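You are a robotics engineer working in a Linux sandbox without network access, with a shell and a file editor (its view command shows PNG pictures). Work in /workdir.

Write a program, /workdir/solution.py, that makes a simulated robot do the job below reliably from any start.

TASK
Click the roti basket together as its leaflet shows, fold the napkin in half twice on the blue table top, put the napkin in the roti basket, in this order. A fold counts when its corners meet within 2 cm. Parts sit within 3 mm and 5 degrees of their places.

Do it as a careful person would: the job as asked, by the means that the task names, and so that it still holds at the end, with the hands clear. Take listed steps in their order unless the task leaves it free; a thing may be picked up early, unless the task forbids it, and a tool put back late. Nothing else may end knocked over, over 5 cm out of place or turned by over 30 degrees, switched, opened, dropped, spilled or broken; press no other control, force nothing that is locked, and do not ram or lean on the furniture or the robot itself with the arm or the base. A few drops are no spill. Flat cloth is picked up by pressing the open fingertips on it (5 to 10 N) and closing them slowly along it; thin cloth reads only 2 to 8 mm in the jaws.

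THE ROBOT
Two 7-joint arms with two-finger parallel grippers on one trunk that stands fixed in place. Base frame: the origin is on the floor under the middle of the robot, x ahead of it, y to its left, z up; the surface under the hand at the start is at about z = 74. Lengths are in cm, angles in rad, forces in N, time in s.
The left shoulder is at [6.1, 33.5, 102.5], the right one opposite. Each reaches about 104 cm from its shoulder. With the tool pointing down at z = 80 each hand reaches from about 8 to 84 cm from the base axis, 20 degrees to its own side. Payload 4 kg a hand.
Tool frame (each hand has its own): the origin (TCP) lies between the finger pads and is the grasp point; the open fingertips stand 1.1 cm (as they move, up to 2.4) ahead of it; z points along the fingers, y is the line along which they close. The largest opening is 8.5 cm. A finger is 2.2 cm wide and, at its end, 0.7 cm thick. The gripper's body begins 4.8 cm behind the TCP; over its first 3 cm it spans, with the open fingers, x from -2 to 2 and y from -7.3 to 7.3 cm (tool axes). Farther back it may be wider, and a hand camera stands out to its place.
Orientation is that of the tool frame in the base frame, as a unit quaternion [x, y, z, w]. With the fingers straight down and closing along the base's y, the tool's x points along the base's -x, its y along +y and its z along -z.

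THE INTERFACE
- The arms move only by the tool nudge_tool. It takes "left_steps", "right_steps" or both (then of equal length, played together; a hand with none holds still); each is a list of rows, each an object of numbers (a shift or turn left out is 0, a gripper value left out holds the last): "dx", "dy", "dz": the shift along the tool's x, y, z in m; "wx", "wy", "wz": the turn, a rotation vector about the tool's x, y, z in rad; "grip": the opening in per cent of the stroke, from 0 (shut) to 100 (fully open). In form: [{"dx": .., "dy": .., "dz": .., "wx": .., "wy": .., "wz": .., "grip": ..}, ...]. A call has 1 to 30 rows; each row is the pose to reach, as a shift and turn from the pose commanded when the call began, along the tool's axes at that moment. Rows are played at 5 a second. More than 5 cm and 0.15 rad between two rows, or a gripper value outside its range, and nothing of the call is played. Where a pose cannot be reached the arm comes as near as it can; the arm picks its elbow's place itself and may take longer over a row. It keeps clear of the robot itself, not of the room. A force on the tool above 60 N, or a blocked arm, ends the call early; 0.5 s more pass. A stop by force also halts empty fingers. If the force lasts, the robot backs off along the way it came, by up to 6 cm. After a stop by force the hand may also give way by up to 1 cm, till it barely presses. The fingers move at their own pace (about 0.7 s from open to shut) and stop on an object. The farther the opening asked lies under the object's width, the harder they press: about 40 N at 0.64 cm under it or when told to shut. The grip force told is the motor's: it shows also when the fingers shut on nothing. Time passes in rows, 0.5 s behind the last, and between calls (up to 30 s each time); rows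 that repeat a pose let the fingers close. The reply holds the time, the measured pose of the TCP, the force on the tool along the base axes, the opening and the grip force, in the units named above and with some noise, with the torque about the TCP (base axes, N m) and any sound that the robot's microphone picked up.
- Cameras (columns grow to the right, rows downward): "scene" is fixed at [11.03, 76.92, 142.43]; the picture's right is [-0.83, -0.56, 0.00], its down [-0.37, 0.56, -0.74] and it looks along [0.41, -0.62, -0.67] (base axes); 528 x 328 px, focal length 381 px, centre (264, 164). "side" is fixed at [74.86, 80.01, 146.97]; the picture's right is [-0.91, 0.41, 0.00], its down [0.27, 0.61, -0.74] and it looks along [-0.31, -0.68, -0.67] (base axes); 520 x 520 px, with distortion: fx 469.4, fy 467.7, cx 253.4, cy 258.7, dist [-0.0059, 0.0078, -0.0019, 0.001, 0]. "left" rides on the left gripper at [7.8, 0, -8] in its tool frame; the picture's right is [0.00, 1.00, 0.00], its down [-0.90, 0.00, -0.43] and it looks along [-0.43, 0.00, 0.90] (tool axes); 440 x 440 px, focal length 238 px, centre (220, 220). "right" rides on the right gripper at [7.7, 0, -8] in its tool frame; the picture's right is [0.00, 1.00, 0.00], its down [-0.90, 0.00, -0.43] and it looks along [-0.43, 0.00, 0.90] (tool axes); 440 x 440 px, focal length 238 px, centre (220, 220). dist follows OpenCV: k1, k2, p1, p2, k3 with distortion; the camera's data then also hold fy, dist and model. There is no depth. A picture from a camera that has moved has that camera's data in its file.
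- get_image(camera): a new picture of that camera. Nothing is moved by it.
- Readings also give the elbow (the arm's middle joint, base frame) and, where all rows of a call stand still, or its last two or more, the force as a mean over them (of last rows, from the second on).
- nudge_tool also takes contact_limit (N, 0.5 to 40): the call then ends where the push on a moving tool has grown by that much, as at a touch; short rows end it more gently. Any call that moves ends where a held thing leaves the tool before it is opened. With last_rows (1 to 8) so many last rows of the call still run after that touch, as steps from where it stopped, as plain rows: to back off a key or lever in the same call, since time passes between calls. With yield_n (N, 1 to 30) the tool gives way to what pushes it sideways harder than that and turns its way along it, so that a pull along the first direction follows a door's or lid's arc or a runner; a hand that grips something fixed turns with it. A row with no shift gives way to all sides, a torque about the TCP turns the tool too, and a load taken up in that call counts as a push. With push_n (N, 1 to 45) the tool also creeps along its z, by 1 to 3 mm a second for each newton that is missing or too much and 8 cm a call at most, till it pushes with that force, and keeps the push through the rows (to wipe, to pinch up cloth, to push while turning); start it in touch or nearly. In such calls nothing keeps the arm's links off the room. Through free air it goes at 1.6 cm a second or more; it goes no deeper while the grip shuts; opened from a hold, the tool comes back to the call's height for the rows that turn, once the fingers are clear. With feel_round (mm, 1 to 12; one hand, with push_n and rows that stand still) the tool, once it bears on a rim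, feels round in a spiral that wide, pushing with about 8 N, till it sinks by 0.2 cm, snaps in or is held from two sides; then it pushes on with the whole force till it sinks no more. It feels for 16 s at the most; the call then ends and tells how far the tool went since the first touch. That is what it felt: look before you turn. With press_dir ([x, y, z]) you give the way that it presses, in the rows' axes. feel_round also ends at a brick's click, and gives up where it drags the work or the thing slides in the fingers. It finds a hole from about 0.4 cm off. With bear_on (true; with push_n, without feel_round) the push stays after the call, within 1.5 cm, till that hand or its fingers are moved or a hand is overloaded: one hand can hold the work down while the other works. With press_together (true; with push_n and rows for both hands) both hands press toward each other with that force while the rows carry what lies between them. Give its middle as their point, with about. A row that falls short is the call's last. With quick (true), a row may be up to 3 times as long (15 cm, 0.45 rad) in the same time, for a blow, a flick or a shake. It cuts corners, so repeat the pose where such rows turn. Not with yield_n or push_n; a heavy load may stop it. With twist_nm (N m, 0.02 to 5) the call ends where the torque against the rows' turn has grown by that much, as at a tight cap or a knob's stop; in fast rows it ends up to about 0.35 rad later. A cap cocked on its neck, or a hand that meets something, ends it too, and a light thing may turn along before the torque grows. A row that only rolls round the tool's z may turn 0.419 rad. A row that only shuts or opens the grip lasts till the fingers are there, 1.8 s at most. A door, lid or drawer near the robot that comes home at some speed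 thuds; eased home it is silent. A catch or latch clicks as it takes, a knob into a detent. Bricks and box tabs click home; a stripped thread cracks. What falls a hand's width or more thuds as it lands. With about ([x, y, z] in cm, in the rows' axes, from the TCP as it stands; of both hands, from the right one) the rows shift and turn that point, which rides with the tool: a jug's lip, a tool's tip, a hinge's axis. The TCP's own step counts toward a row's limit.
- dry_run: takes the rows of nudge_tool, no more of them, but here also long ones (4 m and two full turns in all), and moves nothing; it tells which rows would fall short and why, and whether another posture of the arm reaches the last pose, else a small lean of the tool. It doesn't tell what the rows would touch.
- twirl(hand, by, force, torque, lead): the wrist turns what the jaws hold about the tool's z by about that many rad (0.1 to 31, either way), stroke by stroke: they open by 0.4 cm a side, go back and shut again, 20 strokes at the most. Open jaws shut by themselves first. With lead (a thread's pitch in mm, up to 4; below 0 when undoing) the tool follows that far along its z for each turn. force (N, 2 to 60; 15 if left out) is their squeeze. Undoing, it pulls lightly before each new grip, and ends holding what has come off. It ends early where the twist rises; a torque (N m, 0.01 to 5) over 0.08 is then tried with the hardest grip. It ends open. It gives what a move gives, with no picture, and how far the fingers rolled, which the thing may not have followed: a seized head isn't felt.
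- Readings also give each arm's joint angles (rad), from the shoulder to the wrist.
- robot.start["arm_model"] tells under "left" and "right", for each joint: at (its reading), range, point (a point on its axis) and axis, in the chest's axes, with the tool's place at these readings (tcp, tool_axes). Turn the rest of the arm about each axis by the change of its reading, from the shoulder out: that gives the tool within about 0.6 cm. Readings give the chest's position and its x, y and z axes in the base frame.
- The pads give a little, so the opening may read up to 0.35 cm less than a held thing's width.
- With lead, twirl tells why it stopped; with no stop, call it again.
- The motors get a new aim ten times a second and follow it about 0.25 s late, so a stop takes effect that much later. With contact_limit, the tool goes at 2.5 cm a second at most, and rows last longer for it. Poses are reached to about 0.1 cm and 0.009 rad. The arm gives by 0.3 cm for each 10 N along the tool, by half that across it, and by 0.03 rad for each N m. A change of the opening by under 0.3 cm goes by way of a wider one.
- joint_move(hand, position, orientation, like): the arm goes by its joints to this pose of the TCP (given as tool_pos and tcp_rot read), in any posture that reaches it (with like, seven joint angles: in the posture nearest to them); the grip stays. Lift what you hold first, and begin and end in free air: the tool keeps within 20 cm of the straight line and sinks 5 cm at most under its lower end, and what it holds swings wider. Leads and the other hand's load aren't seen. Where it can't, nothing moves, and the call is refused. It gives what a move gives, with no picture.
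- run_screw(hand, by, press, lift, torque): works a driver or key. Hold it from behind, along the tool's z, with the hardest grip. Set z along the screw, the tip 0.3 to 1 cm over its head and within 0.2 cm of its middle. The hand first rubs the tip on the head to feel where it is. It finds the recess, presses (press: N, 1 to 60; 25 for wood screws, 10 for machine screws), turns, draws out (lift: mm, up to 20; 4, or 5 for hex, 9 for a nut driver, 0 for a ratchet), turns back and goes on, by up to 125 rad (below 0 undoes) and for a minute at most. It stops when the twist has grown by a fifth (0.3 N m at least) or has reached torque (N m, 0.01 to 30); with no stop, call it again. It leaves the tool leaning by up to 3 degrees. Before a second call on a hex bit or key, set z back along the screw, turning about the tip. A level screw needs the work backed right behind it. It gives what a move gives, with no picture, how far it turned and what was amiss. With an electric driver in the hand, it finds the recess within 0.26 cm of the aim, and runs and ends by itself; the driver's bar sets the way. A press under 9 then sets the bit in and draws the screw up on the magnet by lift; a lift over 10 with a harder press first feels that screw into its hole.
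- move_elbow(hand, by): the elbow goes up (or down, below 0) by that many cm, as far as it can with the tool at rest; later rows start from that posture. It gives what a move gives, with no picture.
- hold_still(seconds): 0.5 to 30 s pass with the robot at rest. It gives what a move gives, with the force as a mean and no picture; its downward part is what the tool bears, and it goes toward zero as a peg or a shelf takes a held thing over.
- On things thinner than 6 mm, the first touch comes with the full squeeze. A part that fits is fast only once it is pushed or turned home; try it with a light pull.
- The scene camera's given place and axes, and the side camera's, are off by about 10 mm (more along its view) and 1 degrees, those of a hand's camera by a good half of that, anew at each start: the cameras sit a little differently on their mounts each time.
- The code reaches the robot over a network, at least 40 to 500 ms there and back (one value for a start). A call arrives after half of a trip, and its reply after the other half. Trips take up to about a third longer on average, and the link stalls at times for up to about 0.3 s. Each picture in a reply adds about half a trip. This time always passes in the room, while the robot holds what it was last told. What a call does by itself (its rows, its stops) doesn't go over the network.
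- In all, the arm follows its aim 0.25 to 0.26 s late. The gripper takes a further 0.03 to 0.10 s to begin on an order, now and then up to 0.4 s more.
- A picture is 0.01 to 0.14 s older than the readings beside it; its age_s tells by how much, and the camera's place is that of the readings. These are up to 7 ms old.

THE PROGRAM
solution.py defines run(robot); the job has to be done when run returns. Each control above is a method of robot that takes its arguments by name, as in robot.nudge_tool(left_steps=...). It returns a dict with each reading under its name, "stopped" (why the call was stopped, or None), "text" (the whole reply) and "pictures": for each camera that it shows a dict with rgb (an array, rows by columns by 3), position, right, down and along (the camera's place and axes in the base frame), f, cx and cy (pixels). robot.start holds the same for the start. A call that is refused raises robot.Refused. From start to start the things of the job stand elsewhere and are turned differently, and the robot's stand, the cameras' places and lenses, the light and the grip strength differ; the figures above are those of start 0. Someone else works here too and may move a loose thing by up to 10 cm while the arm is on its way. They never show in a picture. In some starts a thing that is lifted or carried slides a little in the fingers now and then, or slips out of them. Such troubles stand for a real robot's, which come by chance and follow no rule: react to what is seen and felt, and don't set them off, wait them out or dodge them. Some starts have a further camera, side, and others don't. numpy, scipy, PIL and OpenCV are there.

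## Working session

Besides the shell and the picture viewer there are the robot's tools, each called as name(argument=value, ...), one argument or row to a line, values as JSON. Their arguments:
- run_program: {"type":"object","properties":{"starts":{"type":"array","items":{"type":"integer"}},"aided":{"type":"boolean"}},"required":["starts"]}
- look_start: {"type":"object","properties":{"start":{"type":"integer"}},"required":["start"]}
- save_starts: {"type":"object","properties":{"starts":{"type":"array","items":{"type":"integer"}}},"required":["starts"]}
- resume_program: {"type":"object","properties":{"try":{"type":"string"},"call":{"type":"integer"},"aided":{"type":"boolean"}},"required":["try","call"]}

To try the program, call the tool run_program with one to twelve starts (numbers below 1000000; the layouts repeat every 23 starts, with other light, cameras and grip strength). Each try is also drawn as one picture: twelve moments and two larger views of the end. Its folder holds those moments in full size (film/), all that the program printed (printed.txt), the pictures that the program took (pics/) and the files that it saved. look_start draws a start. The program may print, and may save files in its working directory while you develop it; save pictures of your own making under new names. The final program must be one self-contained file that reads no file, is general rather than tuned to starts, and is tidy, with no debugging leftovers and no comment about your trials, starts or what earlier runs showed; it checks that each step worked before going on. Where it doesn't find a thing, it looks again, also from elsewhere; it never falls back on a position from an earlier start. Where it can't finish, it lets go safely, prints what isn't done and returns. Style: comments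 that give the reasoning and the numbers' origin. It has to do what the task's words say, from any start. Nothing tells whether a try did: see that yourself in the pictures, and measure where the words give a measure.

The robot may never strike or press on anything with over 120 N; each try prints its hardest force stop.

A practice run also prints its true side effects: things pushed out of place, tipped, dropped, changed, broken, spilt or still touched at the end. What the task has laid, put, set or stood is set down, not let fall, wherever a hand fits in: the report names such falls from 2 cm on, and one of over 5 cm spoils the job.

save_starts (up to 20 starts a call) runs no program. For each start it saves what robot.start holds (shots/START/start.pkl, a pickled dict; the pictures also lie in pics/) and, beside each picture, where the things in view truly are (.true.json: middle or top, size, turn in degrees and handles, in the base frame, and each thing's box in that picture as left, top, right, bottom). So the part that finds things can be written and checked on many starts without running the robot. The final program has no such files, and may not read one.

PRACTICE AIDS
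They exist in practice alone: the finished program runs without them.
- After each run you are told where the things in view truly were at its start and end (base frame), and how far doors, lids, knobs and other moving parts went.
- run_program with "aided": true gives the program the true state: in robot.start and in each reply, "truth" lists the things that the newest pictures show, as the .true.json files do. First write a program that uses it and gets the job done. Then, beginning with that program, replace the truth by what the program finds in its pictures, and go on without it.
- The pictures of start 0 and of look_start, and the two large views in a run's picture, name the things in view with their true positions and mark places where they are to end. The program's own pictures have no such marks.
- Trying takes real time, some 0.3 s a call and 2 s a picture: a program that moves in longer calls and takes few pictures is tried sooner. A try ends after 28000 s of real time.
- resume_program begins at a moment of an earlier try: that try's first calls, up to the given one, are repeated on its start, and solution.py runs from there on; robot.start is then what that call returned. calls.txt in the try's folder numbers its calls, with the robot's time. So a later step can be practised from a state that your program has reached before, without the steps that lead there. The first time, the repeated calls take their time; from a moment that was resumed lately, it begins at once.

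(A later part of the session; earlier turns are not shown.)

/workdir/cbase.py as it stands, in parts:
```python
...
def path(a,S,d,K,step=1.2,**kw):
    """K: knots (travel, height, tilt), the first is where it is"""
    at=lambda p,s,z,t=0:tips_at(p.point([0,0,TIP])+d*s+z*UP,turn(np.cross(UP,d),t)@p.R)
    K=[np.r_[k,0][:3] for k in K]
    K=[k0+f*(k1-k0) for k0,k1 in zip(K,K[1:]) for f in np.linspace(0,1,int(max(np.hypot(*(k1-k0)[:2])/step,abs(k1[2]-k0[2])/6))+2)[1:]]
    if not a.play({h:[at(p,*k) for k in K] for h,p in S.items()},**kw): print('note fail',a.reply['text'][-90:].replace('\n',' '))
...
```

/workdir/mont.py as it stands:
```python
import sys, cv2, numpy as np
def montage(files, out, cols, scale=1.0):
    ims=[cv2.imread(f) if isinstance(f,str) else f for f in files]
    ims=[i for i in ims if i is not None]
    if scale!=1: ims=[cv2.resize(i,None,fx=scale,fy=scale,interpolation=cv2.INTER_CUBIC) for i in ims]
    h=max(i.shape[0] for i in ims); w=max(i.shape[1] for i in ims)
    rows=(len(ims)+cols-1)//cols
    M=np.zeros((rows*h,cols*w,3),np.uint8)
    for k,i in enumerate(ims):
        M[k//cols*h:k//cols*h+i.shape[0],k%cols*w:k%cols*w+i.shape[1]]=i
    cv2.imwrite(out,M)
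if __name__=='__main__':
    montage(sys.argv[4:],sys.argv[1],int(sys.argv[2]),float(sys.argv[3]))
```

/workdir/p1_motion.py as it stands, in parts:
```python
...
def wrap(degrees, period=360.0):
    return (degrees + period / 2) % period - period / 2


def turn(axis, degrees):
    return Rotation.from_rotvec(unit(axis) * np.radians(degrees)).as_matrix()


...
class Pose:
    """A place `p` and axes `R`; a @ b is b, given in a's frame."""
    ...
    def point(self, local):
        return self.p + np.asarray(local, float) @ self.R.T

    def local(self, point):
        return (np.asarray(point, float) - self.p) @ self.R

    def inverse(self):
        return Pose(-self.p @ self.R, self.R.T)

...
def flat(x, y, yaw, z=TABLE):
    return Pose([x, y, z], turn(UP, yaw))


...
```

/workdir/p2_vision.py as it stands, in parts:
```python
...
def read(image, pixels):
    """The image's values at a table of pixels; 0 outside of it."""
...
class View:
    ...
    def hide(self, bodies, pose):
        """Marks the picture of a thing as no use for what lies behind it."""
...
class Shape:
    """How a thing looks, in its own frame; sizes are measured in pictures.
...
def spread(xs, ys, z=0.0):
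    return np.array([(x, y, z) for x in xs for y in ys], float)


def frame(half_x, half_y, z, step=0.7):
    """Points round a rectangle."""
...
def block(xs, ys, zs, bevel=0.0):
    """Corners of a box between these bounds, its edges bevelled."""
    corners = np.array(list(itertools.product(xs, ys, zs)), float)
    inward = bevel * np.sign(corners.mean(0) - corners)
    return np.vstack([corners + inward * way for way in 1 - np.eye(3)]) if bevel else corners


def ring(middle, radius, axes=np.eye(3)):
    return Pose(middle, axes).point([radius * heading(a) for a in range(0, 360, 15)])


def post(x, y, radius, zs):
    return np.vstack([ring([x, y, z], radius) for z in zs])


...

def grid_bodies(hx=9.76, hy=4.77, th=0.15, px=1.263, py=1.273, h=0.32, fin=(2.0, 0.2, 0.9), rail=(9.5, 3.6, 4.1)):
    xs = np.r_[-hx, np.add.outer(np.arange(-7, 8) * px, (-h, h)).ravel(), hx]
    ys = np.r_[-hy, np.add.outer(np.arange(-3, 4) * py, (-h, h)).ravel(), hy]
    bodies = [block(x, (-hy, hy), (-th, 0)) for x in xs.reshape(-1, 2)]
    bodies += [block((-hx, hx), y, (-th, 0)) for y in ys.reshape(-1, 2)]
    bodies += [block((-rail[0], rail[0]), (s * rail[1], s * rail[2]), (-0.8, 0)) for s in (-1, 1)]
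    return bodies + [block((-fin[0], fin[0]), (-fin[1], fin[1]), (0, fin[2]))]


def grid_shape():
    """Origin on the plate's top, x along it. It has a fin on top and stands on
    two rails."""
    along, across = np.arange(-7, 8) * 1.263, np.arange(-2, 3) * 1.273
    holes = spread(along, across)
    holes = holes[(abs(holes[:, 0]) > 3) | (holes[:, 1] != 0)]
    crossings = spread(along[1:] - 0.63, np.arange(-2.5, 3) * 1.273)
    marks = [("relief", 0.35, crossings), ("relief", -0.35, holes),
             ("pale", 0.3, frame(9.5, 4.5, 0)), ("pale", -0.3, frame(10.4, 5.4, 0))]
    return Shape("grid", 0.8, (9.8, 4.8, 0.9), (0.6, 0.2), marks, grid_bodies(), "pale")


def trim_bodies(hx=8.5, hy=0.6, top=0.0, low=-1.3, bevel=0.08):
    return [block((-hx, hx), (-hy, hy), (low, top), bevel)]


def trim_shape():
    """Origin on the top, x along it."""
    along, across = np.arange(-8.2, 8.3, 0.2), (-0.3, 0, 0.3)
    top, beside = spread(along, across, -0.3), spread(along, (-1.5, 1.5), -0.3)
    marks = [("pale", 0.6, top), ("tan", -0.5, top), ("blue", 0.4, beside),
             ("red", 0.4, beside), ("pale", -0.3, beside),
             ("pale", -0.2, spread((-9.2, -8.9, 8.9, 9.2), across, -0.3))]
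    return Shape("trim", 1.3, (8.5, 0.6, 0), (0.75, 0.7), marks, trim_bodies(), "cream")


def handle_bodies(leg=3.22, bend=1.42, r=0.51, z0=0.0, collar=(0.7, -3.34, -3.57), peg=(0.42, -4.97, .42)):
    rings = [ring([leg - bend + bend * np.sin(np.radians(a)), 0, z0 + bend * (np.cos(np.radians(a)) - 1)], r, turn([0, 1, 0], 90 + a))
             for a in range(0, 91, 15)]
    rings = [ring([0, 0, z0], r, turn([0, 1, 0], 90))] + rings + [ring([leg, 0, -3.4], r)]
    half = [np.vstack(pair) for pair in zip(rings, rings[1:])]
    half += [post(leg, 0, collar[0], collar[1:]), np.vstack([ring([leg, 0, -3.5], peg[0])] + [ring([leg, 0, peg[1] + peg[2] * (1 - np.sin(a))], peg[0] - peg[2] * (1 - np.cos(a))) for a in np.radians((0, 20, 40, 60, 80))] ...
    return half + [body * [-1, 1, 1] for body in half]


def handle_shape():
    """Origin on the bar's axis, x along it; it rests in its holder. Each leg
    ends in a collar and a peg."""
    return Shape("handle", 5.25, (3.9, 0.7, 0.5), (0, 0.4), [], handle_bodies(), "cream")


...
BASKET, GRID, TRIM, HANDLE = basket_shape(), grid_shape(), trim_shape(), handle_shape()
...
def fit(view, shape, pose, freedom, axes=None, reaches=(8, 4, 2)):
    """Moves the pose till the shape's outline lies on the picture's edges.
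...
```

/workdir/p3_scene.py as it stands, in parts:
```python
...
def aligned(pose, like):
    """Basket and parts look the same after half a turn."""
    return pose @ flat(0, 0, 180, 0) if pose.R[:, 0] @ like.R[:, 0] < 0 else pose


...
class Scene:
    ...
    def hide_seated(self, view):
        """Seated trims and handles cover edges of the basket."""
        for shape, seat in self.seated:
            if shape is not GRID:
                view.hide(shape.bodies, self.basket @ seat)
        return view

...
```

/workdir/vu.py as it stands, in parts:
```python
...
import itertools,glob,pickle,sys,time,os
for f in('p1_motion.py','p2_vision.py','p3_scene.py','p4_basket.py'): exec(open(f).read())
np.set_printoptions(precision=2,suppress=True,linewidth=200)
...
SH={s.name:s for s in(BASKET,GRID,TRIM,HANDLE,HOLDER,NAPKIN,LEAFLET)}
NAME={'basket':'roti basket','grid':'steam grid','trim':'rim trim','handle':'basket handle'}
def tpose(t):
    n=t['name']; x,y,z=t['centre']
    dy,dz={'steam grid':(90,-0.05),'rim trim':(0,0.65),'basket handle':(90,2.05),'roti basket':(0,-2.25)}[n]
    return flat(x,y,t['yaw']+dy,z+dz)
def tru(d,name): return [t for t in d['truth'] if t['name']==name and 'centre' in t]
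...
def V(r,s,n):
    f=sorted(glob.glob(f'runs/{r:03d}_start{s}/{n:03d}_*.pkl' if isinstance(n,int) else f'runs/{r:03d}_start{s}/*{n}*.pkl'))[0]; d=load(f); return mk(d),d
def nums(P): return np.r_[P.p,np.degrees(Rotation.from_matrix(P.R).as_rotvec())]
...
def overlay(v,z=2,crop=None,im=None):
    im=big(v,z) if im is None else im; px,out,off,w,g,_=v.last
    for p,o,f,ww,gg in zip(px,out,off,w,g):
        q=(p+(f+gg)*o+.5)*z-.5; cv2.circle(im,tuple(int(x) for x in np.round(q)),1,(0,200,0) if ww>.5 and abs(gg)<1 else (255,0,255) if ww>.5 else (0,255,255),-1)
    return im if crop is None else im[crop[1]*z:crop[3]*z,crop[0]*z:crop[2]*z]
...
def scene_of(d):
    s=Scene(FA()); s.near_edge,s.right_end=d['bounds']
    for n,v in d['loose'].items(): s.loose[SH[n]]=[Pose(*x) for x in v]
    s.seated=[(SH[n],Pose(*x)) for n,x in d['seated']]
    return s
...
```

```bash
cd /workdir && python - <<'EOF'
s=open('p2_vision.py').read()
a=s.index('def grid_bodies('); b=s.index('def grid_shape():'); s=s[:a]+s[b:]
a=s.index('def trim_bodies('); b=s.index('def trim_shape():'); s=s[:a]+s[b:]
a=s.index('def handle_bodies('); b=s.index('def handle_shape():'); s=s[:a]+s[b:]
a=s.index('def grid_shape():'); b=s.index('def trim_shape():')
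s=s[:a]+'''def grid_shape():
    """Origin on the plate's top, x along it. It has 15 by 7 holes, a fin on
    top, and a rail under each outer row of holes."""
    along, across = np.arange(-7, 8) * 1.262, np.arange(-3, 4) * 1.274
    holes = spread(along, across[1:-1])
    holes = holes[(abs(holes[:, 0]) > 3) | (holes[:, 1] != 0)]
    crossings = spread(along[1:] - 0.63, across[1:] - 0.64)
    marks = [("relief", 0.35, crossings), ("relief", -0.35, holes),
             ("pale", 0.3, frame(9.5, 4.5, 0)), ("pale", -0.3, frame(10.4, 5.4, 0))]
    xs, ys = (np.r_[-end, np.add.outer(middles, (-0.33, 0.33)).ravel(), end]
              for end, middles in ((9.77, along), (4.78, across)))
    bodies = [block(bar, ys[[0, -1]], (0, 0)) for bar in xs.reshape(-1, 2)]
    bodies += [block(xs[[0, -1]], bar, (0, 0)) for bar in ys.reshape(-1, 2)]
    bodies.append(block((-2.2, 2.2), (-0.2, 0.2), (0, 0.9)))
    rails = [block((-9.5, 9.5), (y - 0.3, y + 0.3), (-0.8, 0)) for y in (-3.85, 3.85)]
    return Shape("grid", 0.8, (9.8, 4.8, 0.9), (0.6, 0.2), marks, bodies, "pale", rails)


'''+s[b:]
s=s.replace('''    return Shape("trim", 1.3, (8.5, 0.6, 0), (0.75, 0.7), marks, trim_bodies(), "cream")''','''    bodies = [block((-8.49, 8.49), (-0.595, 0.595), (-1.27, 0.03), 0.08)]
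    return Shape("trim", 1.3, (8.5, 0.6, 0), (0.75, 0.7), marks, bodies, "cream")''')
s=s.replace('''    return Shape("handle", 5.25, (3.9, 0.7, 0.5), (0, 0.4), [], handle_bodies(), "cream")''','''    centre = np.array([1.8, 0, -1.42])
    bend = [turn([0, 1, 0], a) for a in range(90, 181, 15)]
    rings = [ring([0, 0, 0], 0.51, bend[0]), ring([3.22, 0, -3.4], 0.51)]
    rings[1:1] = [ring(centre - 1.42 * axes[:, 0], 0.51, axes) for axes in bend]
    half = [np.vstack(pair) for pair in zip(rings, rings[1:])]
    half += [post(3.22, 0, 0.7, (-3.34, -3.57)),
             np.vstack([post(3.22, 0, 0.42, (-3.5, -4.68)), ring([3.22, 0, -4.97], 0.1)])]
    bodies = half + [body * [-1, 1, 1] for body in half]
    return Shape("handle", 5.25, (3.9, 0.7, 0.5), (0, 0.4), [], bodies, "cream")''')
open('p2_vision.py','w').write(s)
EOF
cat > t23.py <<'EOF'
exec(open('vu.py').read())
def lev(P,z): return flat(P.p[0],P.p[1],P.yaw,z)
ST=np.array([1,1,.05,.12,.12,5]); TI=np.array([.05,.05,.02,.05,.05,.25])
R={}
for f in sorted(glob.glob('runs/036_start*/*measure_held*.pkl')):
    n=int(os.path.basename(f)[:3]); s=int(f.split('start')[1].split('/')[0])
    if not glob.glob(f'runs/036_start{s}/{n+1:03d}_aim*'): continue
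    a,da=V(36,s,n); b,db=V(36,s,n+1); sh=SH[da['held'][0]]; sc=scene_of(da)
    k=max(int(os.path.basename(g)[:3]) for g in glob.glob(f'runs/036_start{s}/*pick*.pkl') if int(os.path.basename(g)[:3])<n)
    first=k==n-1
    h0=Pose(*da['held'][1]); P0=a.camera@h0; roll=2. if sh is HANDLE else .3
    P,sp=fit(a,sh,P0,[0.05, 0.03, 0.05, roll, 0.5, 0.3],a.tool.R,(4,2)); L,sl=fit(a,sh,P0,[0.5, 0.03, 0.5, 2*roll, 5, 0.5],a.tool.R)
    h=a.camera.inverse()@P
    if sl>sp+.1: h=a.camera.inverse()@L
    for v in(a,b): sc.hide_seated(v); v.hide(sh.bodies,v.camera@h)
    B0=lev(sc.basket,74); A,sa=fit(a,BASKET,B0,ST); Bb,sb=fit(b,BASKET,B0,ST); AB,sab=fit(b,BASKET,A,TI,None,(4,2)); nb=len(b.last[0])
    TB=tru(db,'roti basket'); T=tru(db,NAME[sh.name])
    if not TB or not T: continue
    H=b.camera@h; t=min(T,key=lambda t:np.linalg.norm(tpose(t).p-H.p)); TH=aligned(tpose(t),H); TB=aligned(tpose(TB[0]),A); c=[0,0,-2.23 if sh is HANDLE else -.65 if sh is TRIM else 0]
    if sh is HANDLE: TH.p[2]+=.18
    def e(B,H): d=(B.local(H.point(c))-TB.local(TH.point(c)))@(TB.R.T@TH.R); return np.r_[d,wrap(H.yaw-B.yaw-TH.yaw+TB.yaw,180)]
    old=e(Pose(*db['fit_basket'][1]),b.camera@Pose(*da['held'][2])) if 'fit_basket' in db else np.zeros(4)
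    row=np.r_[old,e(A,H),e(Bb,H),e(AB,H)]; R.setdefault(sh.name,[]).append(row)
    if sh.name in sys.argv: print(s,n,'F' if first else ' ',f'{sp:.2f} {sl:.2f} {sa:.2f} {sb:.2f} {sab:.2f} {nb:3d}',old,e(A,H),e(AB,H),f"tilt {np.degrees(np.arccos(H.R[2,2])):.1f}/{t['tilt']}")
for k,v in R.items():
    v=np.array(v); print(k,len(v)); print(np.percentile(abs(v),50,axis=0).reshape(4,4).ravel()); print(np.percentile(abs(v),90,axis=0).reshape(4,4).ravel())
EOF
python t23.py handle
```

```text
16 56 F 0.75 0.75 0.78 0.95 0.91 120 [ 0.33  0.05 -0.26 -0.76] [ 0.32  0.09 -0.38 -1.56] [ 0.28 -0.04 -0.37 -1.17] tilt 3.5/3
16 60   0.75 0.80 0.81 0.75 0.97  94 [-0.23 -0.08 -0.23  0.97] [ 0.09  0.12 -0.32  0.56] [ 0.08  0.1  -0.33  0.4 ] tilt 1.3/2
16 64   0.84 0.83 0.88 0.92 0.95  87 [-0.04  0.1  -0.28 -0.07] [ 0.12  0.12 -0.35  0.13] [ 0.15  0.11 -0.35 -0.18] tilt 1.4/3
16 68   0.85 0.85 0.87 0.97 0.95  98 [ 0.03  0.02 -0.32 -0.81] [ 0.15  0.1  -0.29 -0.63] [ 0.18  0.09 -0.29 -0.85] tilt 1.3/3
16 75 F 0.93 0.96 0.81 0.73 0.72 142 [-0.13  0.05 -0.29 -0.33] [-0.21 -0.09 -0.19 -0.77] [-0.19 -0.08 -0.15 -0.79] tilt 1.1/1
18 59 F 0.91 0.93 0.90 0.31 0.45  70 [ 0.23  0.16 -0.27  0.3 ] [-0.04  0.12 -0.28  0.65] [ 0.04  0.12 -0.28  0.53] tilt 0.3/0
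18 62   0.91 0.86 0.94 0.45 0.43  70 [ 0.25  0.16 -0.42  0.49] [-0.05  0.05 -0.38  1.4 ] [-0.01  0.07 -0.38  1.3 ] tilt 0.3/0
18 65   0.87 0.90 0.68 0.53 0.46  66 [ 0.19  0.11 -0.43 -0.33] [-0.04 -0.02 -0.47  0.75] [-0.02 -0.   -0.47  0.7 ] tilt 0.4/0
18 68   0.88 0.92 0.67 0.49 0.47  65 [ 0.2  -0.18 -0.34  2.31] [-0.01 -0.03 -0.31  0.8 ] [ 0.03 -0.04 -0.31  0.88] tilt 0.4/0
18 71   0.86 0.93 0.86 0.40 0.33  72 [ 0.18  0.09 -0.39  1.01] [-0.02  0.03 -0.4   1.43] [-0.01  0.03 -0.4   1.45] tilt 0.4/1
6 61 F 0.81 0.81 0.99 1.00 1.00  85 [-0.01  0.04 -0.33 -0.19] [ 0.01  0.   -0.35 -0.07] [ 0.03  0.02 -0.37 -0.04] tilt 1.3/1
6 64   0.92 0.91 0.98 1.00 0.98  86 [-0.    0.06 -0.29  0.2 ] [-0.01  0.04 -0.28  0.18] [ 0.02  0.03 -0.3   0.14] tilt 0.2/0
6 67   0.85 0.87 0.98 1.00 0.98  84 [ 0.03  0.04 -0.34  0.07] [ 0.01  0.03 -0.35  0.07] [ 0.03  0.05 -0.35  0.02] tilt 0.9/1
6 73 F 0.93 0.93 0.82 0.84 0.74  71 [-0.02  0.13 -0.34 -0.15] [-0.05  0.03 -0.29 -0.24] [-0.05 -0.11 -0.3  -0.34] tilt 3.9/4
7 52 F 0.75 0.74 0.93 0.75 0.79 111 [ 0.16 -0.07 -0.19 -0.44] [ 0.08 -0.02 -0.27 -0.34] [ 0.11 -0.03 -0.27 -0.36] tilt 0.4/1
7 56   0.75 0.75 0.91 0.95 0.64  98 [ 0.15 -0.03 -0.16 -0.08] [ 0.07 -0.02 -0.21 -0.27] [ 0.11 -0.03 -0.2  -0.35] tilt 0.7/1
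7 60   0.73 0.74 0.88 0.85 0.98 107 [ 0.13 -0.05 -0.21  1.02] [ 0.1  -0.05 -0.27  0.68] [ 0.12 -0.06 -0.27  0.67] tilt 0.8/1
7 64   0.73 0.70 0.88 0.91 0.94  90 [ 0.32 -0.06 -0.15 -0.27] [ 0.13 -0.08 -0.18 -0.26] [ 0.13 -0.07 -0.18 -0.25] tilt 0.9/1
7 68   0.74 0.74 0.90 0.97 0.98  98 [-0.1  -0.07 -0.14 -0.14] [ 0.07 -0.05 -0.17 -0.44] [ 0.11 -0.04 -0.17 -0.54] tilt 0.4/1
7 75 F 0.95 0.93 0.90 0.84 0.73 176 [ 0.03  0.15 -0.36  0.53] [ 0.   -0.08 -0.12  0.49] [ 0.03 -0.03 -0.17  0.64] tilt 1.5/1
7 78   0.95 0.93 0.78 0.86 0.85 170 [-0.03  0.32 -0.43 -1.16] [ 0.02  0.   -0.27  0.23] [ 0.02 -0.   -0.28  0.3 ] tilt 0.1/0
7 81   0.93 0.91 0.86 0.72 0.76 173 [ 0.01  0.19 -0.37  0.63] [ 0.01  0.05 -0.2   0.71] [ 0.01  0.02 -0.21  0.73] tilt 0.1/0
9 64 F 0.73 0.71 0.88 0.53 0.54  84 [ 0.63 -0.15  0.09 -0.61] [ 0.22  0.01 -0.27  0.07] [ 0.23 -0.01 -0.27 -0.03] tilt 2.9/5
9 68   0.36 0.80 0.99 0.84 0.69  92 [ 0.65  0.1  -0.23  1.03] [ 0.3   0.1  -0.34 -0.24] [ 0.27  0.08 -0.34 -0.18] tilt 5.3/3
9 74   0.34 0.77 0.99 0.61 0.61  84 [ 1.42  0.09 -0.28  1.45] [ 0.13  0.07 -0.34  0.38] [ 0.13  0.08 -0.34  0.3 ] tilt 5.8/3
9 78   0.89 0.90 0.35 0.27 0.19  84 [ 1.41 -0.08 -0.21  0.99] [ 0.6   0.01 -0.26  0.5 ] [ 0.53  0.08 -0.26  0.92] tilt 1.1/4
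9 81   0.90 0.89 0.44 0.16 0.38 121 [ 1.4  -0.05 -0.24  0.87] [ 0.36  0.1  -0.27  0.61] [ 0.1   0.07 -0.26  0.79] tilt 0.8/4
grid 40
[0.06 0.14 0.05 0.34 0.03 0.09 0.05 0.25 0.03 0.05 0.08 0.29 0.04 0.1  0.05 0.26]
[0.11 0.22 0.08 0.95 0.1  0.18 0.08 0.64 0.09 0.14 0.11 0.68 0.11 0.17 0.09 0.63]
trim 22
[0.1  0.05 0.16 0.27 0.09 0.05 0.06 0.39 0.09 0.06 0.06 0.34 0.1  0.06 0.06 0.39]
[0.46 0.18 0.35 1.08 0.29 0.15 0.44 1.98 0.37 0.17 0.46 0.93 0.33 0.22 0.45 0.96]
handle 27
[0.16 0.08 0.28 0.53 0.07 0.05 0.28 0.49 0.11 0.06 0.26 0.51 0.1  0.05 0.29 0.53]
[0.95 0.17 0.4  1.08 0.31 0.11 0.38 1.04 0.23 0.11 0.35 1.39 0.25 0.1  0.37 1.02]
```

```bash
cd /workdir && sed -i 's/-2.23 if sh/-2.05 if sh/; /TH.p\[2\]+=.18/d' t23.py && python t23.py trim grid | cut -c1-150
```

```text
0 19 F 0.94 0.94 0.77 0.67 0.68  77 [-0.06  0.19 -0.1   0.95] [-0.01  0.16 -0.01  0.47] [-0.02  0.16  0.    0.29] tilt 0.2/0
0 28 F 0.85 0.86 0.99 0.93 0.93 154 [ 0.04  0.09 -0.05 -0.35] [ 0.06  0.07 -0.04 -0.34] [ 0.04  0.11 -0.05 -0.36] tilt 0.2/0
0 31   0.89 0.89 0.73 0.70 0.74 154 [ 0.03  0.12 -0.06 -0.73] [ 0.04  0.14 -0.03 -0.59] [ 0.03  0.14 -0.03 -0.6 ] tilt 1.7/3
13 20 F 0.96 0.97 0.95 0.94 0.91 275 [ 0.09 -0.   -0.04 -0.35] [ 0.1  -0.02 -0.05 -0.34] [ 0.11 -0.04 -0.05 -0.24] tilt 0.1/0
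13 31 F 0.85 0.85 0.77 0.76 0.79 214 [0.01 0.15 0.   0.09] [0.03 0.11 0.02 0.05] [-0.01  0.1   0.01  0.06] tilt 0.2/0
13 34   0.84 0.84 0.83 0.80 0.83 281 [0.   0.17 0.06 0.02] [-0.02  0.15  0.07 -0.02] [-0.02  0.12  0.08  0.01] tilt 0.8/1
13 37   0.83 0.84 0.79 0.80 0.82 280 [ 0.    0.16 -0.02 -0.49] [-0.01  0.1  -0.02 -0.49] [-0.03  0.11 -0.   -0.49] tilt 1.0/1
13 40   0.84 0.84 0.84 0.81 0.76 279 [-0.01  0.17 -0.   -0.05] [-0.02  0.13 -0.02 -0.06] [-0.04  0.13  0.01 -0.06] tilt 0.4/1
13 43   0.84 0.84 0.82 0.80 0.80 281 [-0.    0.22  0.   -0.08] [-0.03  0.17  0.02 -0.04] [-0.03  0.17  0.01 -0.04] tilt 0.5/1
16 20 F 0.91 0.90 0.70 0.44 0.45 161 [ 0.08 -0.22  0.03  0.29] [ 0.05 -0.23  0.07 -0.11] [ 0.04 -0.21  0.09 -0.25] tilt 0.2/0
16 23   0.95 0.94 0.51 0.48 0.61 169 [-0.   -0.03 -0.06  0.02] [-0.01 -0.04 -0.06 -0.02] [ 0.01 -0.04 -0.07 -0.01] tilt 1.4/2
16 32 F 0.85 0.84 0.86 0.81 0.85 133 [-0.08  0.04 -0.07  0.28] [-0.06  0.02  0.01  0.47] [-0.06 -0.02 -0.02  0.47] tilt 0.3/0
16 41 F 0.95 0.95 0.59 0.85 0.76  95 [ 0.01 -0.08 -0.07 -0.2 ] [-0.05 -0.02  0.09 -0.06] [-0.02 -0.03  0.07 -0.21] tilt 0.2/0
16 47 F 0.71 0.73 0.52 0.98 0.99 103 [ 0.07 -0.01 -0.19  0.4 ] [ 0.19 -0.01 -0.03  0.81] [ 0.16 -0.02 -0.03  0.55] tilt 1.0/0
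18 20 F 0.97 0.97 0.93 0.83 0.75 163 [ 0.01  0.04 -0.09  0.15] [-0.01  0.04 -0.04 -0.05] [-0.02  0.03 -0.05 -0.05] tilt 0.4/0
18 33 F 0.86 0.86 0.75 0.78 0.81 278 [ 0.03  0.03 -0.08  0.02] [ 0.03 -0.07  0.02 -0.64] [ 0.01 -0.05 -0.01 -0.25] tilt 0.4/0
18 39 F 0.97 0.94 0.68 0.73 0.65  41 [-0.07  0.02 -0.09 -0.74] [-0.05 -0.01  0.03 -0.86] [-0.05 -0.03  0.04 -0.97] tilt 0.5/1
18 43   0.91 0.91 0.63 0.49 0.61  42 [-0.13 -0.06 -0.02 -0.24] [-0.1  -0.05  0.11 -0.33] [-0.18 -0.05  0.12 -0.41] tilt 0.4/0
18 50 F 0.98 0.98 0.67 0.87 0.88  77 [-0.01 -0.02  0.01  0.15] [-0.01  0.03  0.06 -0.01] [0.03 0.04 0.07 0.02] tilt 0.8/1
19 19 F 0.94 0.94 0.77 0.88 0.91 262 [ 0.02  0.06 -0.06  0.7 ] [ 0.03  0.1  -0.06  0.64] [ 0.03  0.04 -0.07  0.71] tilt 0.1/0
19 29 F 0.84 0.84 0.75 0.82 0.70 218 [ 0.06 -0.21  0.02 -0.26] [ 0.07 -0.18  0.06 -0.2 ] [ 0.08 -0.16  0.05 -0.29] tilt 0.3/0
19 33   0.82 0.82 0.79 0.78 0.60 279 [ 0.06 -0.2   0.01  0.09] [ 0.08 -0.12  0.05 -0.14] [ 0.05 -0.12  0.05 -0.16] tilt 0.6/1
19 36   0.83 0.83 0.69 0.81 0.64 282 [ 0.09 -0.3  -0.01 -0.15] [ 0.11 -0.24  0.01 -0.22] [ 0.11 -0.23  0.   -0.16] tilt 0.7/1
19 39   0.85 0.84 0.76 0.74 0.59 261 [ 0.07 -0.16  0.05  0.73] [ 0.04 -0.08  0.07  0.48] [ 0.08 -0.09  0.07  0.63] tilt 0.3/0
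19 42   0.86 0.87 0.74 0.79 0.72 209 [ 0.01 -0.27  0.08  0.23] [ 0.03 -0.24  0.08  0.19] [ 0.04 -0.23  0.08  0.27] tilt 0.2/0
2 19 F 0.94 0.94 0.69 0.62 0.64 159 [ 0.15 -0.17  0.02  0.5 ] [ 0.13 -0.18  0.07  0.25] [ 0.1  -0.17  0.09 -0.06] tilt 0.1/0
2 22   0.96 0.96 0.74 0.67 0.70 101 [ 0.18 -0.16  0.    0.09] [ 0.19 -0.18  0.06 -0.25] [ 0.14 -0.17  0.07 -0.38] tilt 2.7/3
2 31 F 0.86 0.85 0.93 0.92 0.93 202 [-0.06  0.02  0.01 -0.46] [-0.06  0.07 -0.01 -0.44] [-0.07  0.06 -0.01 -0.46] tilt 0.1/0
2 37 F 0.96 0.96 0.79 0.92 0.95 112 [-0.07 -0.01 -0.09  0.34] [-0.09 -0.03  0.03  0.38] [-0.08 -0.04 -0.01  0.38] tilt 0.4/0
2 43 F 0.66 0.90 0.41 0.59 0.56 103 [ 0.49 -0.13 -0.09  0.91] [0.35 0.03 0.11 0.4 ] [ 0.4  -0.03  0.11  0.57] tilt 2.7/0
2 47   0.90 0.90 0.50 0.69 0.78  96 [ 0.52 -0.2  -0.17  1.58] [ 0.3  -0.04  0.04  0.55] [ 0.33 -0.06  0.04  0.73] tilt 0.4/2
2 50   0.90 0.90 0.47 0.59 0.79 100 [ 0.46 -0.18 -0.2   1.1 ] [ 0.28 -0.09 -0.06  0.47] [ 0.35 -0.1  -0.05  0.56] tilt 0.3/1
2 53   0.90 0.90 0.59 0.53 0.57 100 [ 0.45 -0.12 -0.17  0.8 ] [0.25 0.02 0.05 0.05] [ 0.24  0.01  0.04 -0.03] tilt 0.5/0
2 56   0.90 0.90 0.42 0.77 0.58  97 [ 0.43 -0.17 -0.23  1.19] [ 0.29 -0.11 -0.05  0.63] [ 0.33 -0.14 -0.06  0.88] tilt 0.3/0
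3 25 F 0.97 0.97 0.89 0.92 0.91 272 [ 0.04 -0.05 -0.07 -0.34] [ 0.01 -0.01 -0.05 -0.24] [ 0.02 -0.04 -0.06 -0.27] tilt 0.5/0
3 38 F 0.86 0.86 0.65 0.77 0.75 266 [-0.07  0.16 -0.07  0.48] [ 0.03  0.11  0.06 -0.59] [ 0.06 -0.01 -0.   -0.53] tilt 0.6/0
3 41   0.87 0.87 0.68 0.73 0.69 261 [-0.11  0.19 -0.07  0.66] [-0.04  0.17  0.02 -0.11] [-0.04  0.17  0.04 -0.02] tilt 0.6/1
3 44   0.86 0.86 0.66 0.78 0.77 269 [-0.11  0.16 -0.06  0.77] [-0.04  0.04 -0.07  0.1 ] [-0.03 -0.01 -0.08  0.06] tilt 0.5/0
3 47   0.87 0.87 0.68 0.81 0.66 260 [-0.19  0.11 -0.05  1.41] [-0.1   0.11  0.03  0.65] [-0.11  0.09  0.04  0.66] tilt 0.6/0
3 50   0.85 0.85 0.68 0.78 0.71 266 [-0.06  0.07  0.02  0.12] [-0.    0.06  0.07 -0.73] [ 0.02  0.06  0.11 -0.69] tilt 0.1/0
4 19 F 0.96 0.97 0.93 0.92 0.95 258 [-0.04 -0.   -0.06 -0.3 ] [-0.01  0.01 -0.07 -0.27] [-0.05  0.03 -0.09 -0.23] tilt 0.4/0
4 28 F 0.85 0.85 0.77 0.72 0.72 247 [-0.07  0.25 -0.07  0.32] [ 0.05  0.12 -0.13 -0.35] [ 0.03  0.12 -0.12 -0.36] tilt 0.1/0
4 31   0.86 0.84 0.68 0.75 0.74 256 [-0.17  0.15 -0.    0.52] [-0.1   0.06  0.04 -0.23] [-0.11  0.16  0.08 -0.11] tilt 0.9/1
4 37 F 0.39 0.52 0.59 0.93 0.92 132 [-0.1   0.02  0.35 -0.11] [-0.05  0.08  0.08  0.12] [-0.05  0.06  0.08  0.15] tilt 0.2/0
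4 41   0.38 0.48 0.38 0.95 0.14 138 [-0.09 -0.02  0.53 -0.29] [0.06 0.25 0.52 3.73] [0.12 0.22 0.51 4.04] tilt 0.3/4
4 45   0.32 0.56 0.36 0.94 0.39 126 [-0.11  0.    0.32 -0.51] [ 0.22 -0.15  0.42  2.07] [-0.07 -0.25  0.46 -0.28] tilt 3.0/6
4 48   0.64 0.63 0.63 0.94 0.42 129 [-0.17 -0.05  0.39 -0.03] [-0.02  0.55  0.48  1.2 ] [-0.15  0.58  0.47  0.2 ] tilt 0.4/4
4 52   0.51 0.51 0.41 0.49 0.13 136 [-0.08 -0.3   0.34  0.33] [-0.06  0.15  0.44  3.47] [0.02 0.06 0.44 3.74] tilt 1.1/4
6 22 F 0.95 0.96 0.92 0.96 0.95 196 [-0.03 -0.13 -0.04 -0.34] [-0.03 -0.12 -0.08 -0.23] [-0.03 -0.11 -0.06 -0.26] tilt 0.6/1
6 31 F 0.78 0.79 0.74 0.75 0.82 249 [ 0.1  -0.12 -0.02  0.95] [ 0.01  0.02 -0.03  0.14] [ 0.01  0.03 -0.04  0.12] tilt 0.5/1
6 34   0.83 0.84 0.74 0.73 0.77 250 [ 0.09 -0.19 -0.08  0.95] [ 0.   -0.08 -0.07  0.14] [-0.   -0.08 -0.08  0.16] tilt 0.8/1
6 37   0.82 0.82 0.70 0.74 0.74 245 [ 0.09 -0.06 -0.07  1.25] [ 0.03 -0.05  0.08  0.52] [ 0.04 -0.06  0.09  0.4 ] tilt 0.8/1
6 46 F 0.97 0.97 0.85 0.90 0.89 104 [ 0.01  0.04 -0.2   0.11] [-0.05  0.06 -0.01  0.25] [-0.04  0.09  0.    0.18] tilt 0.3/0
6 52 F 0.69 0.68 0.67 0.61 0.65 107 [ 0.16 -0.03 -0.1  -0.04] [ 0.24 -0.02 -0.01  0.33] [ 0.28 -0.09 -0.03  0.5 ] tilt 0.4/0
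7 19 F 0.94 0.94 0.84 0.78 0.71 188 [-0.05  0.07  0.01 -0.08] [-0.07  0.05 -0.03 -0.13] [-0.08  0.01 -0.04 -0.26] tilt 0.4/0
7 28 F 0.85 0.86 0.88 0.64 0.82 300 [ 0.    0.01  0.03 -0.33] [-0.01 -0.   -0.01 -0.21] [-0.   -0.01 -0.01 -0.23] tilt 0.3/0
7 34 F 0.98 0.98 0.77 0.83 0.84 107 [ 0.09  0.05 -0.15  0.01] [ 0.06  0.06 -0.06  0.04] [ 0.06  0.07 -0.06  0.06] tilt 0.3/0
7 43 F 0.66 0.76 0.66 0.96 0.85 100 [ 0.17  0.02 -0.14  0.07] [ 0.11  0.06 -0.02  0.  ] [ 0.13  0.01 -0.06  0.  ] tilt 0.2/0
9 25 F 0.94 0.95 0.96 0.98 1.00 217 [0.05 0.1  0.04 0.44] [0.06 0.08 0.02 0.44] [0.04 0.1  0.01 0.44] tilt 3.4/3
9 40 F 0.84 0.84 0.92 0.83 0.83 299 [ 0.05  0.07 -0.11  0.75] [ 0.02  0.05 -0.09  0.72] [ 0.04  0.03 -0.11  0.71] tilt 0.1/0
9 46 F 0.90 0.90 0.60 0.80 0.77  88 [-0.1  -0.14 -0.07  0.22] [-0.06 -0.05  0.03  0.53] [-0.08 -0.07  0.03  0.45] tilt 0.7/0
9 55 F 0.85 0.85 0.80 0.83 0.83  94 [ 0.04 -0.06 -0.13 -0.23] [ 0.1  -0.04 -0.02 -0.11] [ 0.05 -0.01 -0.   -0.24] tilt 0.4/0
grid 40
[0.06 0.14 0.05 0.34 0.03 0.09 0.05 0.25 0.03 0.05 0.08 0.29 0.04 0.1  0.05 0.26]
[0.11 0.22 0.08 0.95 0.1  0.18 0.08 0.64 0.09 0.14 0.11 0.68 0.11 0.17 0.09 0.63]
trim 22
[0.1  0.05 0.16 0.27 0.09 0.05 0.06 0.39 0.09 0.06 0.06 0.34 0.1  0.06 0.06 0.39]
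[0.46 0.18 0.35 1.08 0.29 0.15 0.44 1.98 0.37 0.17 0.46 0.93 0.33 0.22 0.45 0.96]
handle 27
[0.16 0.08 0.11 0.53 0.07 0.05 0.1  0.49 0.11 0.06 0.08 0.51 0.11 0.06 0.11 0.53]
[0.94 0.17 0.24 1.08 0.3  0.11 0.2  1.04 0.23 0.11 0.17 1.39 0.24 0.1  0.19 1.02]
```

```bash
cd /workdir && cat > t20.py <<'EOF'
exec(open('vu.py').read())
ims=[]
for s,n in((2,43),(4,37),(6,52),(16,47),(7,43)):
    v,d=V(36,s,n); P=v.camera@Pose(*d['held'][1]); P,sup=fit(v,TRIM,P,[1e-4]*6,None,(4,)); ims.append(overlay(v,2,(130,0,310,440))); print(nums(v.tool.inverse()@P), nums(Pose(*d['mount'])), v.tool.R[:,2])
montage(ims,'v/a.png',5,1)
EOF
python t20.py; ./L 036 2 4 | grep -A6 "== trim" | grep -v sight | cut -c1-150
```

```text
[   0.04    0.06    1.75 -173.77   -0.04  -46.6 ] [-0.24  0.21 -0.38 -0.27  0.14 -0.42] [ 0.05  0.5  -0.86]
[  -0.12    0.03    1.61    0.38 -169.93    0.05] [-0.02  0.07 -1.08  0.03 -0.27 -0.15] [ 0.    0.17 -0.98]
[  0.2    0.11   1.95 177.08  -0.08  31.52] [-0.57  0.45 -0.81 -0.36  0.1   0.21] [-0.01  0.34 -0.94]
[  0.26   0.09   1.66   0.04 159.75   0.31] [-0.02 -0.14  0.85 -0.3   0.19 -0.24] [-0.   -0.35 -0.94]
[ -0.04  -0.03   1.27 179.94  -0.02   0.5 ] [ 0.33 -0.55  1.53  0.01  0.56 -0.14] [ 0.  0. -1.]
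== trim   right t 197 cost  0.04 at [ 40.5 -25.6]   83 lean x -0 y  0 cam   83->  85 to [ 46.  -32.8  79. ]   85 
   034 refine trim sup 1.00 moved 0.01 err [0.1  0.02 0.04] -0.1 tilt 0.0/0
   035 refine trim sup 1.00 moved 0.02 err [0.09 0.01 0.03] -0.0 tilt 0.0/0
   036 pick trim sup 1.00 moved 0.03 err [0.1  0.13 0.05] -0.0 tilt 0.0/0
   grip 1.19 21.3
   037 held [1.0, 1.0, 1.0, 0.75, 1.0, 1.0] change [ 0.01 -0.   -0.02  0.01  0.3  -0.  ] err [ 0.04  0.08 -0.01] -0.1 tilt 0.3/0
   038 refine basket sup 0.53 moved 0.08 err [-0.03 -0.1   0.09] 0.1 tilt 0.1/0
--
== trim   right t 219 cost  0.86 at [ 86.3 -35.2]    3 lean x 30 y  1 cam    3->  85 to [ 66.2 -34.6  79. ]   85 
   040 refine trim sup 1.00 moved 0.03 err [-0.01  0.07  0.02] -0.1 tilt 0.0/0
   041 refine trim sup 0.99 moved 0.02 err [0.01 0.07 0.02] -0.2 tilt 0.0/0
   042 pick trim sup 0.68 moved 0.14 err [-0.04  0.1  -0.08] -0.4 tilt 0.0/0
   grip 1.2 20.3
   043 held [0.63, 0.62, 0.49, 0.64, 0.82, 0.62] change [ 0.18  0.01  0.07 -0.03  2.58 -0.03] err [-0.11  0.09 -0.06] -0.4 tilt 2.5/0
   044 refine basket sup 0.49 moved 0.23 err [-0.21  0.14  0.11] -0.9 tilt 0.1/0
--
== trim   right t 187 cost  0.70 at [ 36.2 -37. ]   87 lean x  1 y 10 cam  -93-> -91 to [ 60.3 -39.6  79. ]   89 
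   034 refine trim sup 1.00 moved 0.02 err [0.21 0.03 0.03] -0.5 tilt 0.0/0
   035 refine trim sup 1.00 moved 0.06 err [ 0.2   0.08 -0.  ] -0.5 tilt 0.1/0
   036 pick trim sup 0.88 moved 0.03 err [ 0.17  0.07 -0.11] -0.5 tilt 0.1/0
   grip 1.21 39.7
   037 held [0.46, 0.63, 0.44, 0.42, 0.68, 0.64] change [-0.24 -0.03  0.34 -0.06 -4.13 -0.24] err [-0.01  0.04  0.39] -0.2 tilt 4.1/0
   038 refine basket sup 0.65 moved 0.23 err [-0.1  -0.04  0.04] -0.2 tilt 0.1/0
```

View /workdir/v/a.png

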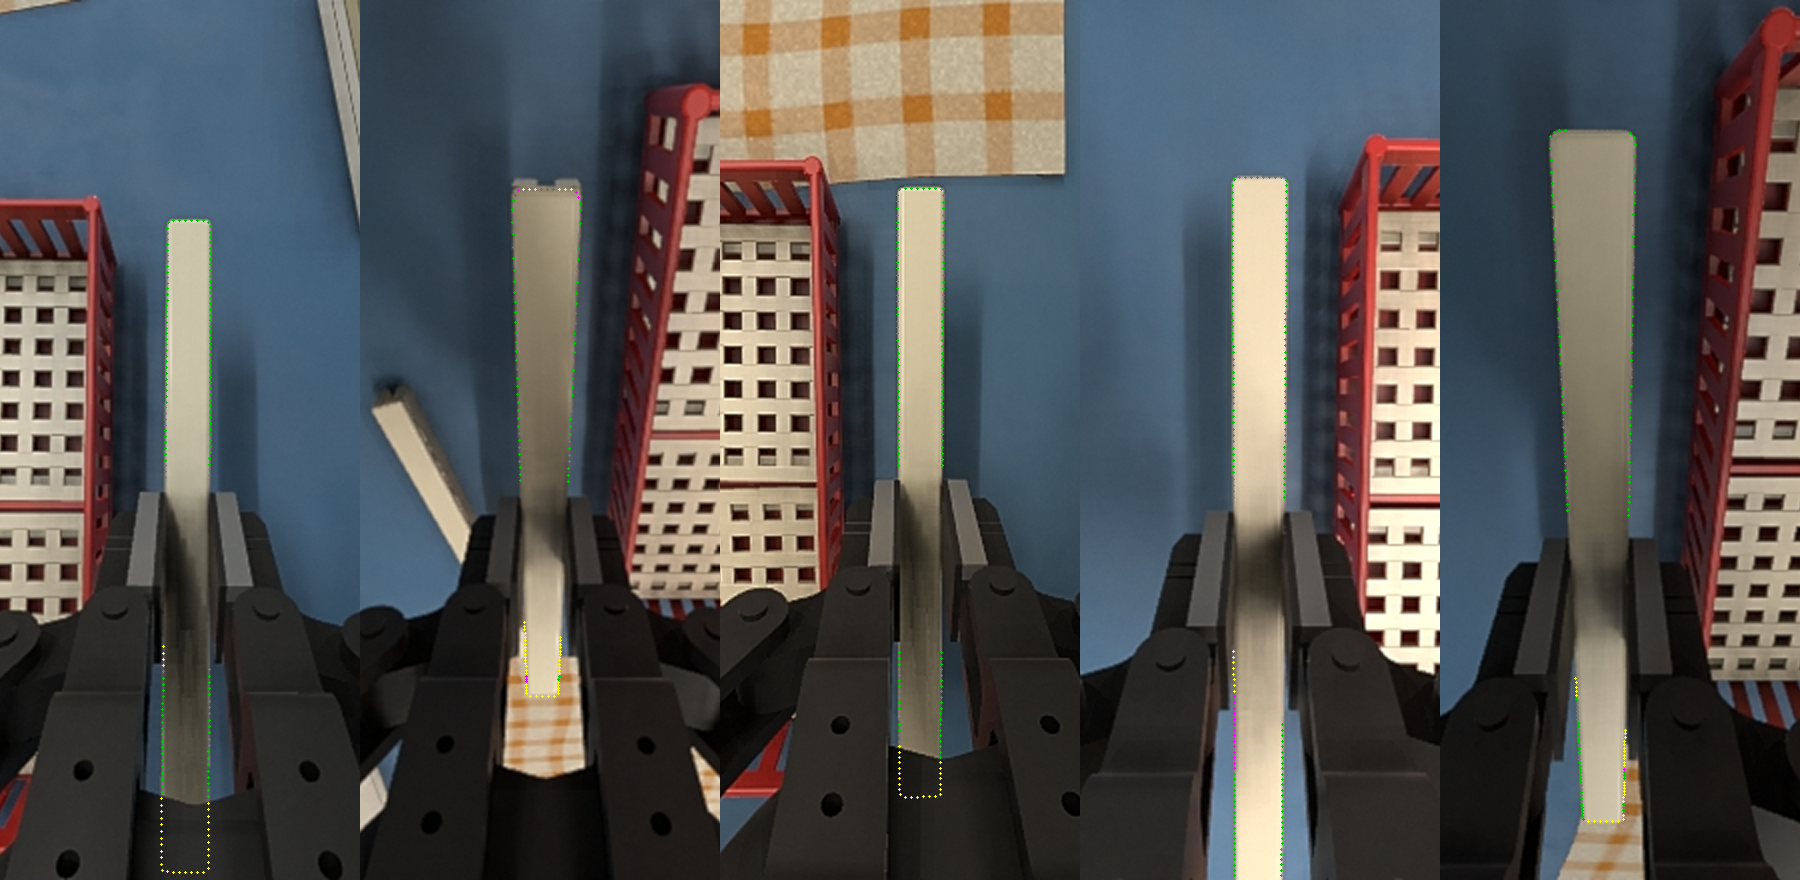

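```bash
cd /workdir && cat > t20.py <<'EOF'
exec(open('vu.py').read())
ims=[]
for s,n in((4,35),(4,36),(4,37),(18,38),(18,39)):
    v,d=V(36,s,n); P=v.camera@Pose(*d['held'][1]) if 'held' in d else Pose(*d['fit_trim'][1]); P,sup=fit(v,TRIM,P,[1e-4]*6,None,(4,)); v.rgb=np.clip(v.rgb*1.5,0,255); ims.append(overlay(v,4,(175,50,265,270))); print(P.local(v.camera.p),[t for t in tru(d,'rim trim')])
montage(ims,'v/a.png',5,1)
for s,n in((2,43),(4,37),(6,52),(18,59),(7,75)):
    v,d=V(36,s,n); col=v.rgb[300:,205:235].mean(1); print(s,n,v.tool.local(v.camera.p))
    for row in(378,382,398,402): r=np.array([(0,row-219.5,238)])[0]@v.camera.R.T@v.tool.R; c=v.tool.local(v.camera.p); print(row,c+r*(-4.8-c[2])/r[2],end=' ')
    print()
EOF
python t20.py
```

```text
[-10.2    0.07  11.16] [{'name': 'rim trim', 'centre': [36.3, -37.0, 74.6], 'size': [17.0, 1.2, 1.3], 'yaw': 87.0, 'tilt': 0, 'foot_top_z': [74.0, 75.3]}, {'name': 'rim trim', 'centre': [66.6, -32.6, 74.6], 'size': [17.0, 1.2, 1.3], 'yaw': -75.0, 'tilt': 0, 'foot_top_z': [74.0, 75.3]}]
[-9.86 -0.04  9.02] [{'name': 'rim trim', 'centre': [36.3, -37.0, 74.7], 'size': [17.0, 1.2, 1.3], 'yaw': 87.0, 'tilt': 0, 'foot_top_z': [74.0, 75.3]}, {'name': 'rim trim', 'centre': [66.6, -32.6, 74.6], 'size': [17.0, 1.2, 1.3], 'yaw': -75.0, 'tilt': 0, 'foot_top_z': [74.0, 75.3]}]
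[-9.86 -0.04  9.02] [{'name': 'rim trim', 'centre': [63.3, -39.8, 80.0], 'size': [17.0, 1.2, 1.3], 'yaw': 89.0, 'tilt': 0, 'foot_top_z': [79.3, 80.7]}, {'name': 'rim trim', 'centre': [66.6, -32.6, 74.6], 'size': [17.0, 1.2, 1.3], 'yaw': -75.0, 'tilt': 0, 'foot_top_z': [74.0, 75.3]}]
[-8.75  0.23  8.09] [{'name': 'rim trim', 'centre': [31.7, -39.0, 74.7], 'size': [17.0, 1.2, 1.3], 'yaw': 79.0, 'tilt': 0, 'foot_top_z': [74.0, 75.3]}, {'name': 'rim trim', 'centre': [69.2, -44.2, 74.6], 'size': [17.0, 1.2, 1.3], 'yaw': -96.0, 'tilt': 0, 'foot_top_z': [74.0, 75.3]}]
[-8.75  0.23  8.09] [{'name': 'rim trim', 'centre': [51.3, -32.4, 80.1], 'size': [17.0, 1.2, 1.3], 'yaw': 172.0, 'tilt': 0, 'foot_top_z': [79.4, 80.8]}, {'name': 'rim trim', 'centre': [69.2, -44.2, 74.6], 'size': [17.0, 1.2, 1.3], 'yaw': -96.0, 'tilt': 0, 'foot_top_z': [74.0, 75.3]}]
2 43 [ 7.65 -0.18 -8.46]
378 [ 1.43 -0.13 -4.8 ] 382 [ 1.26 -0.13 -4.8 ] 398 [ 0.55 -0.12 -4.8 ] 402 [ 0.36 -0.12 -4.8 ] 
4 37 [ 8.01  0.02 -8.99]
378 [ 1.02 -0.02 -4.8 ] 382 [ 0.83 -0.02 -4.8 ] 398 [ 0.04 -0.02 -4.8 ] 402 [-0.17 -0.02 -4.8 ] 
6 52 [ 7.64 -0.46 -8.9 ]
378 [ 0.7  -0.47 -4.8 ] 382 [ 0.51 -0.47 -4.8 ] 398 [-0.28 -0.47 -4.8 ] 402 [-0.49 -0.47 -4.8 ] 
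18 59 [ 6.96  0.18 -7.78]
378 [ 2.    0.17 -4.8 ] 382 [ 1.86  0.16 -4.8 ] 398 [ 1.3   0.16 -4.8 ] 402 [ 1.15  0.16 -4.8 ] 
7 75 [ 7.97 -0.34 -9.4 ]
378 [ 0.14 -0.3  -4.8 ] 382 [-0.07 -0.3  -4.8 ] 398 [-0.98 -0.3  -4.8 ] 402 [-1.22 -0.3  -4.8 ] 
```

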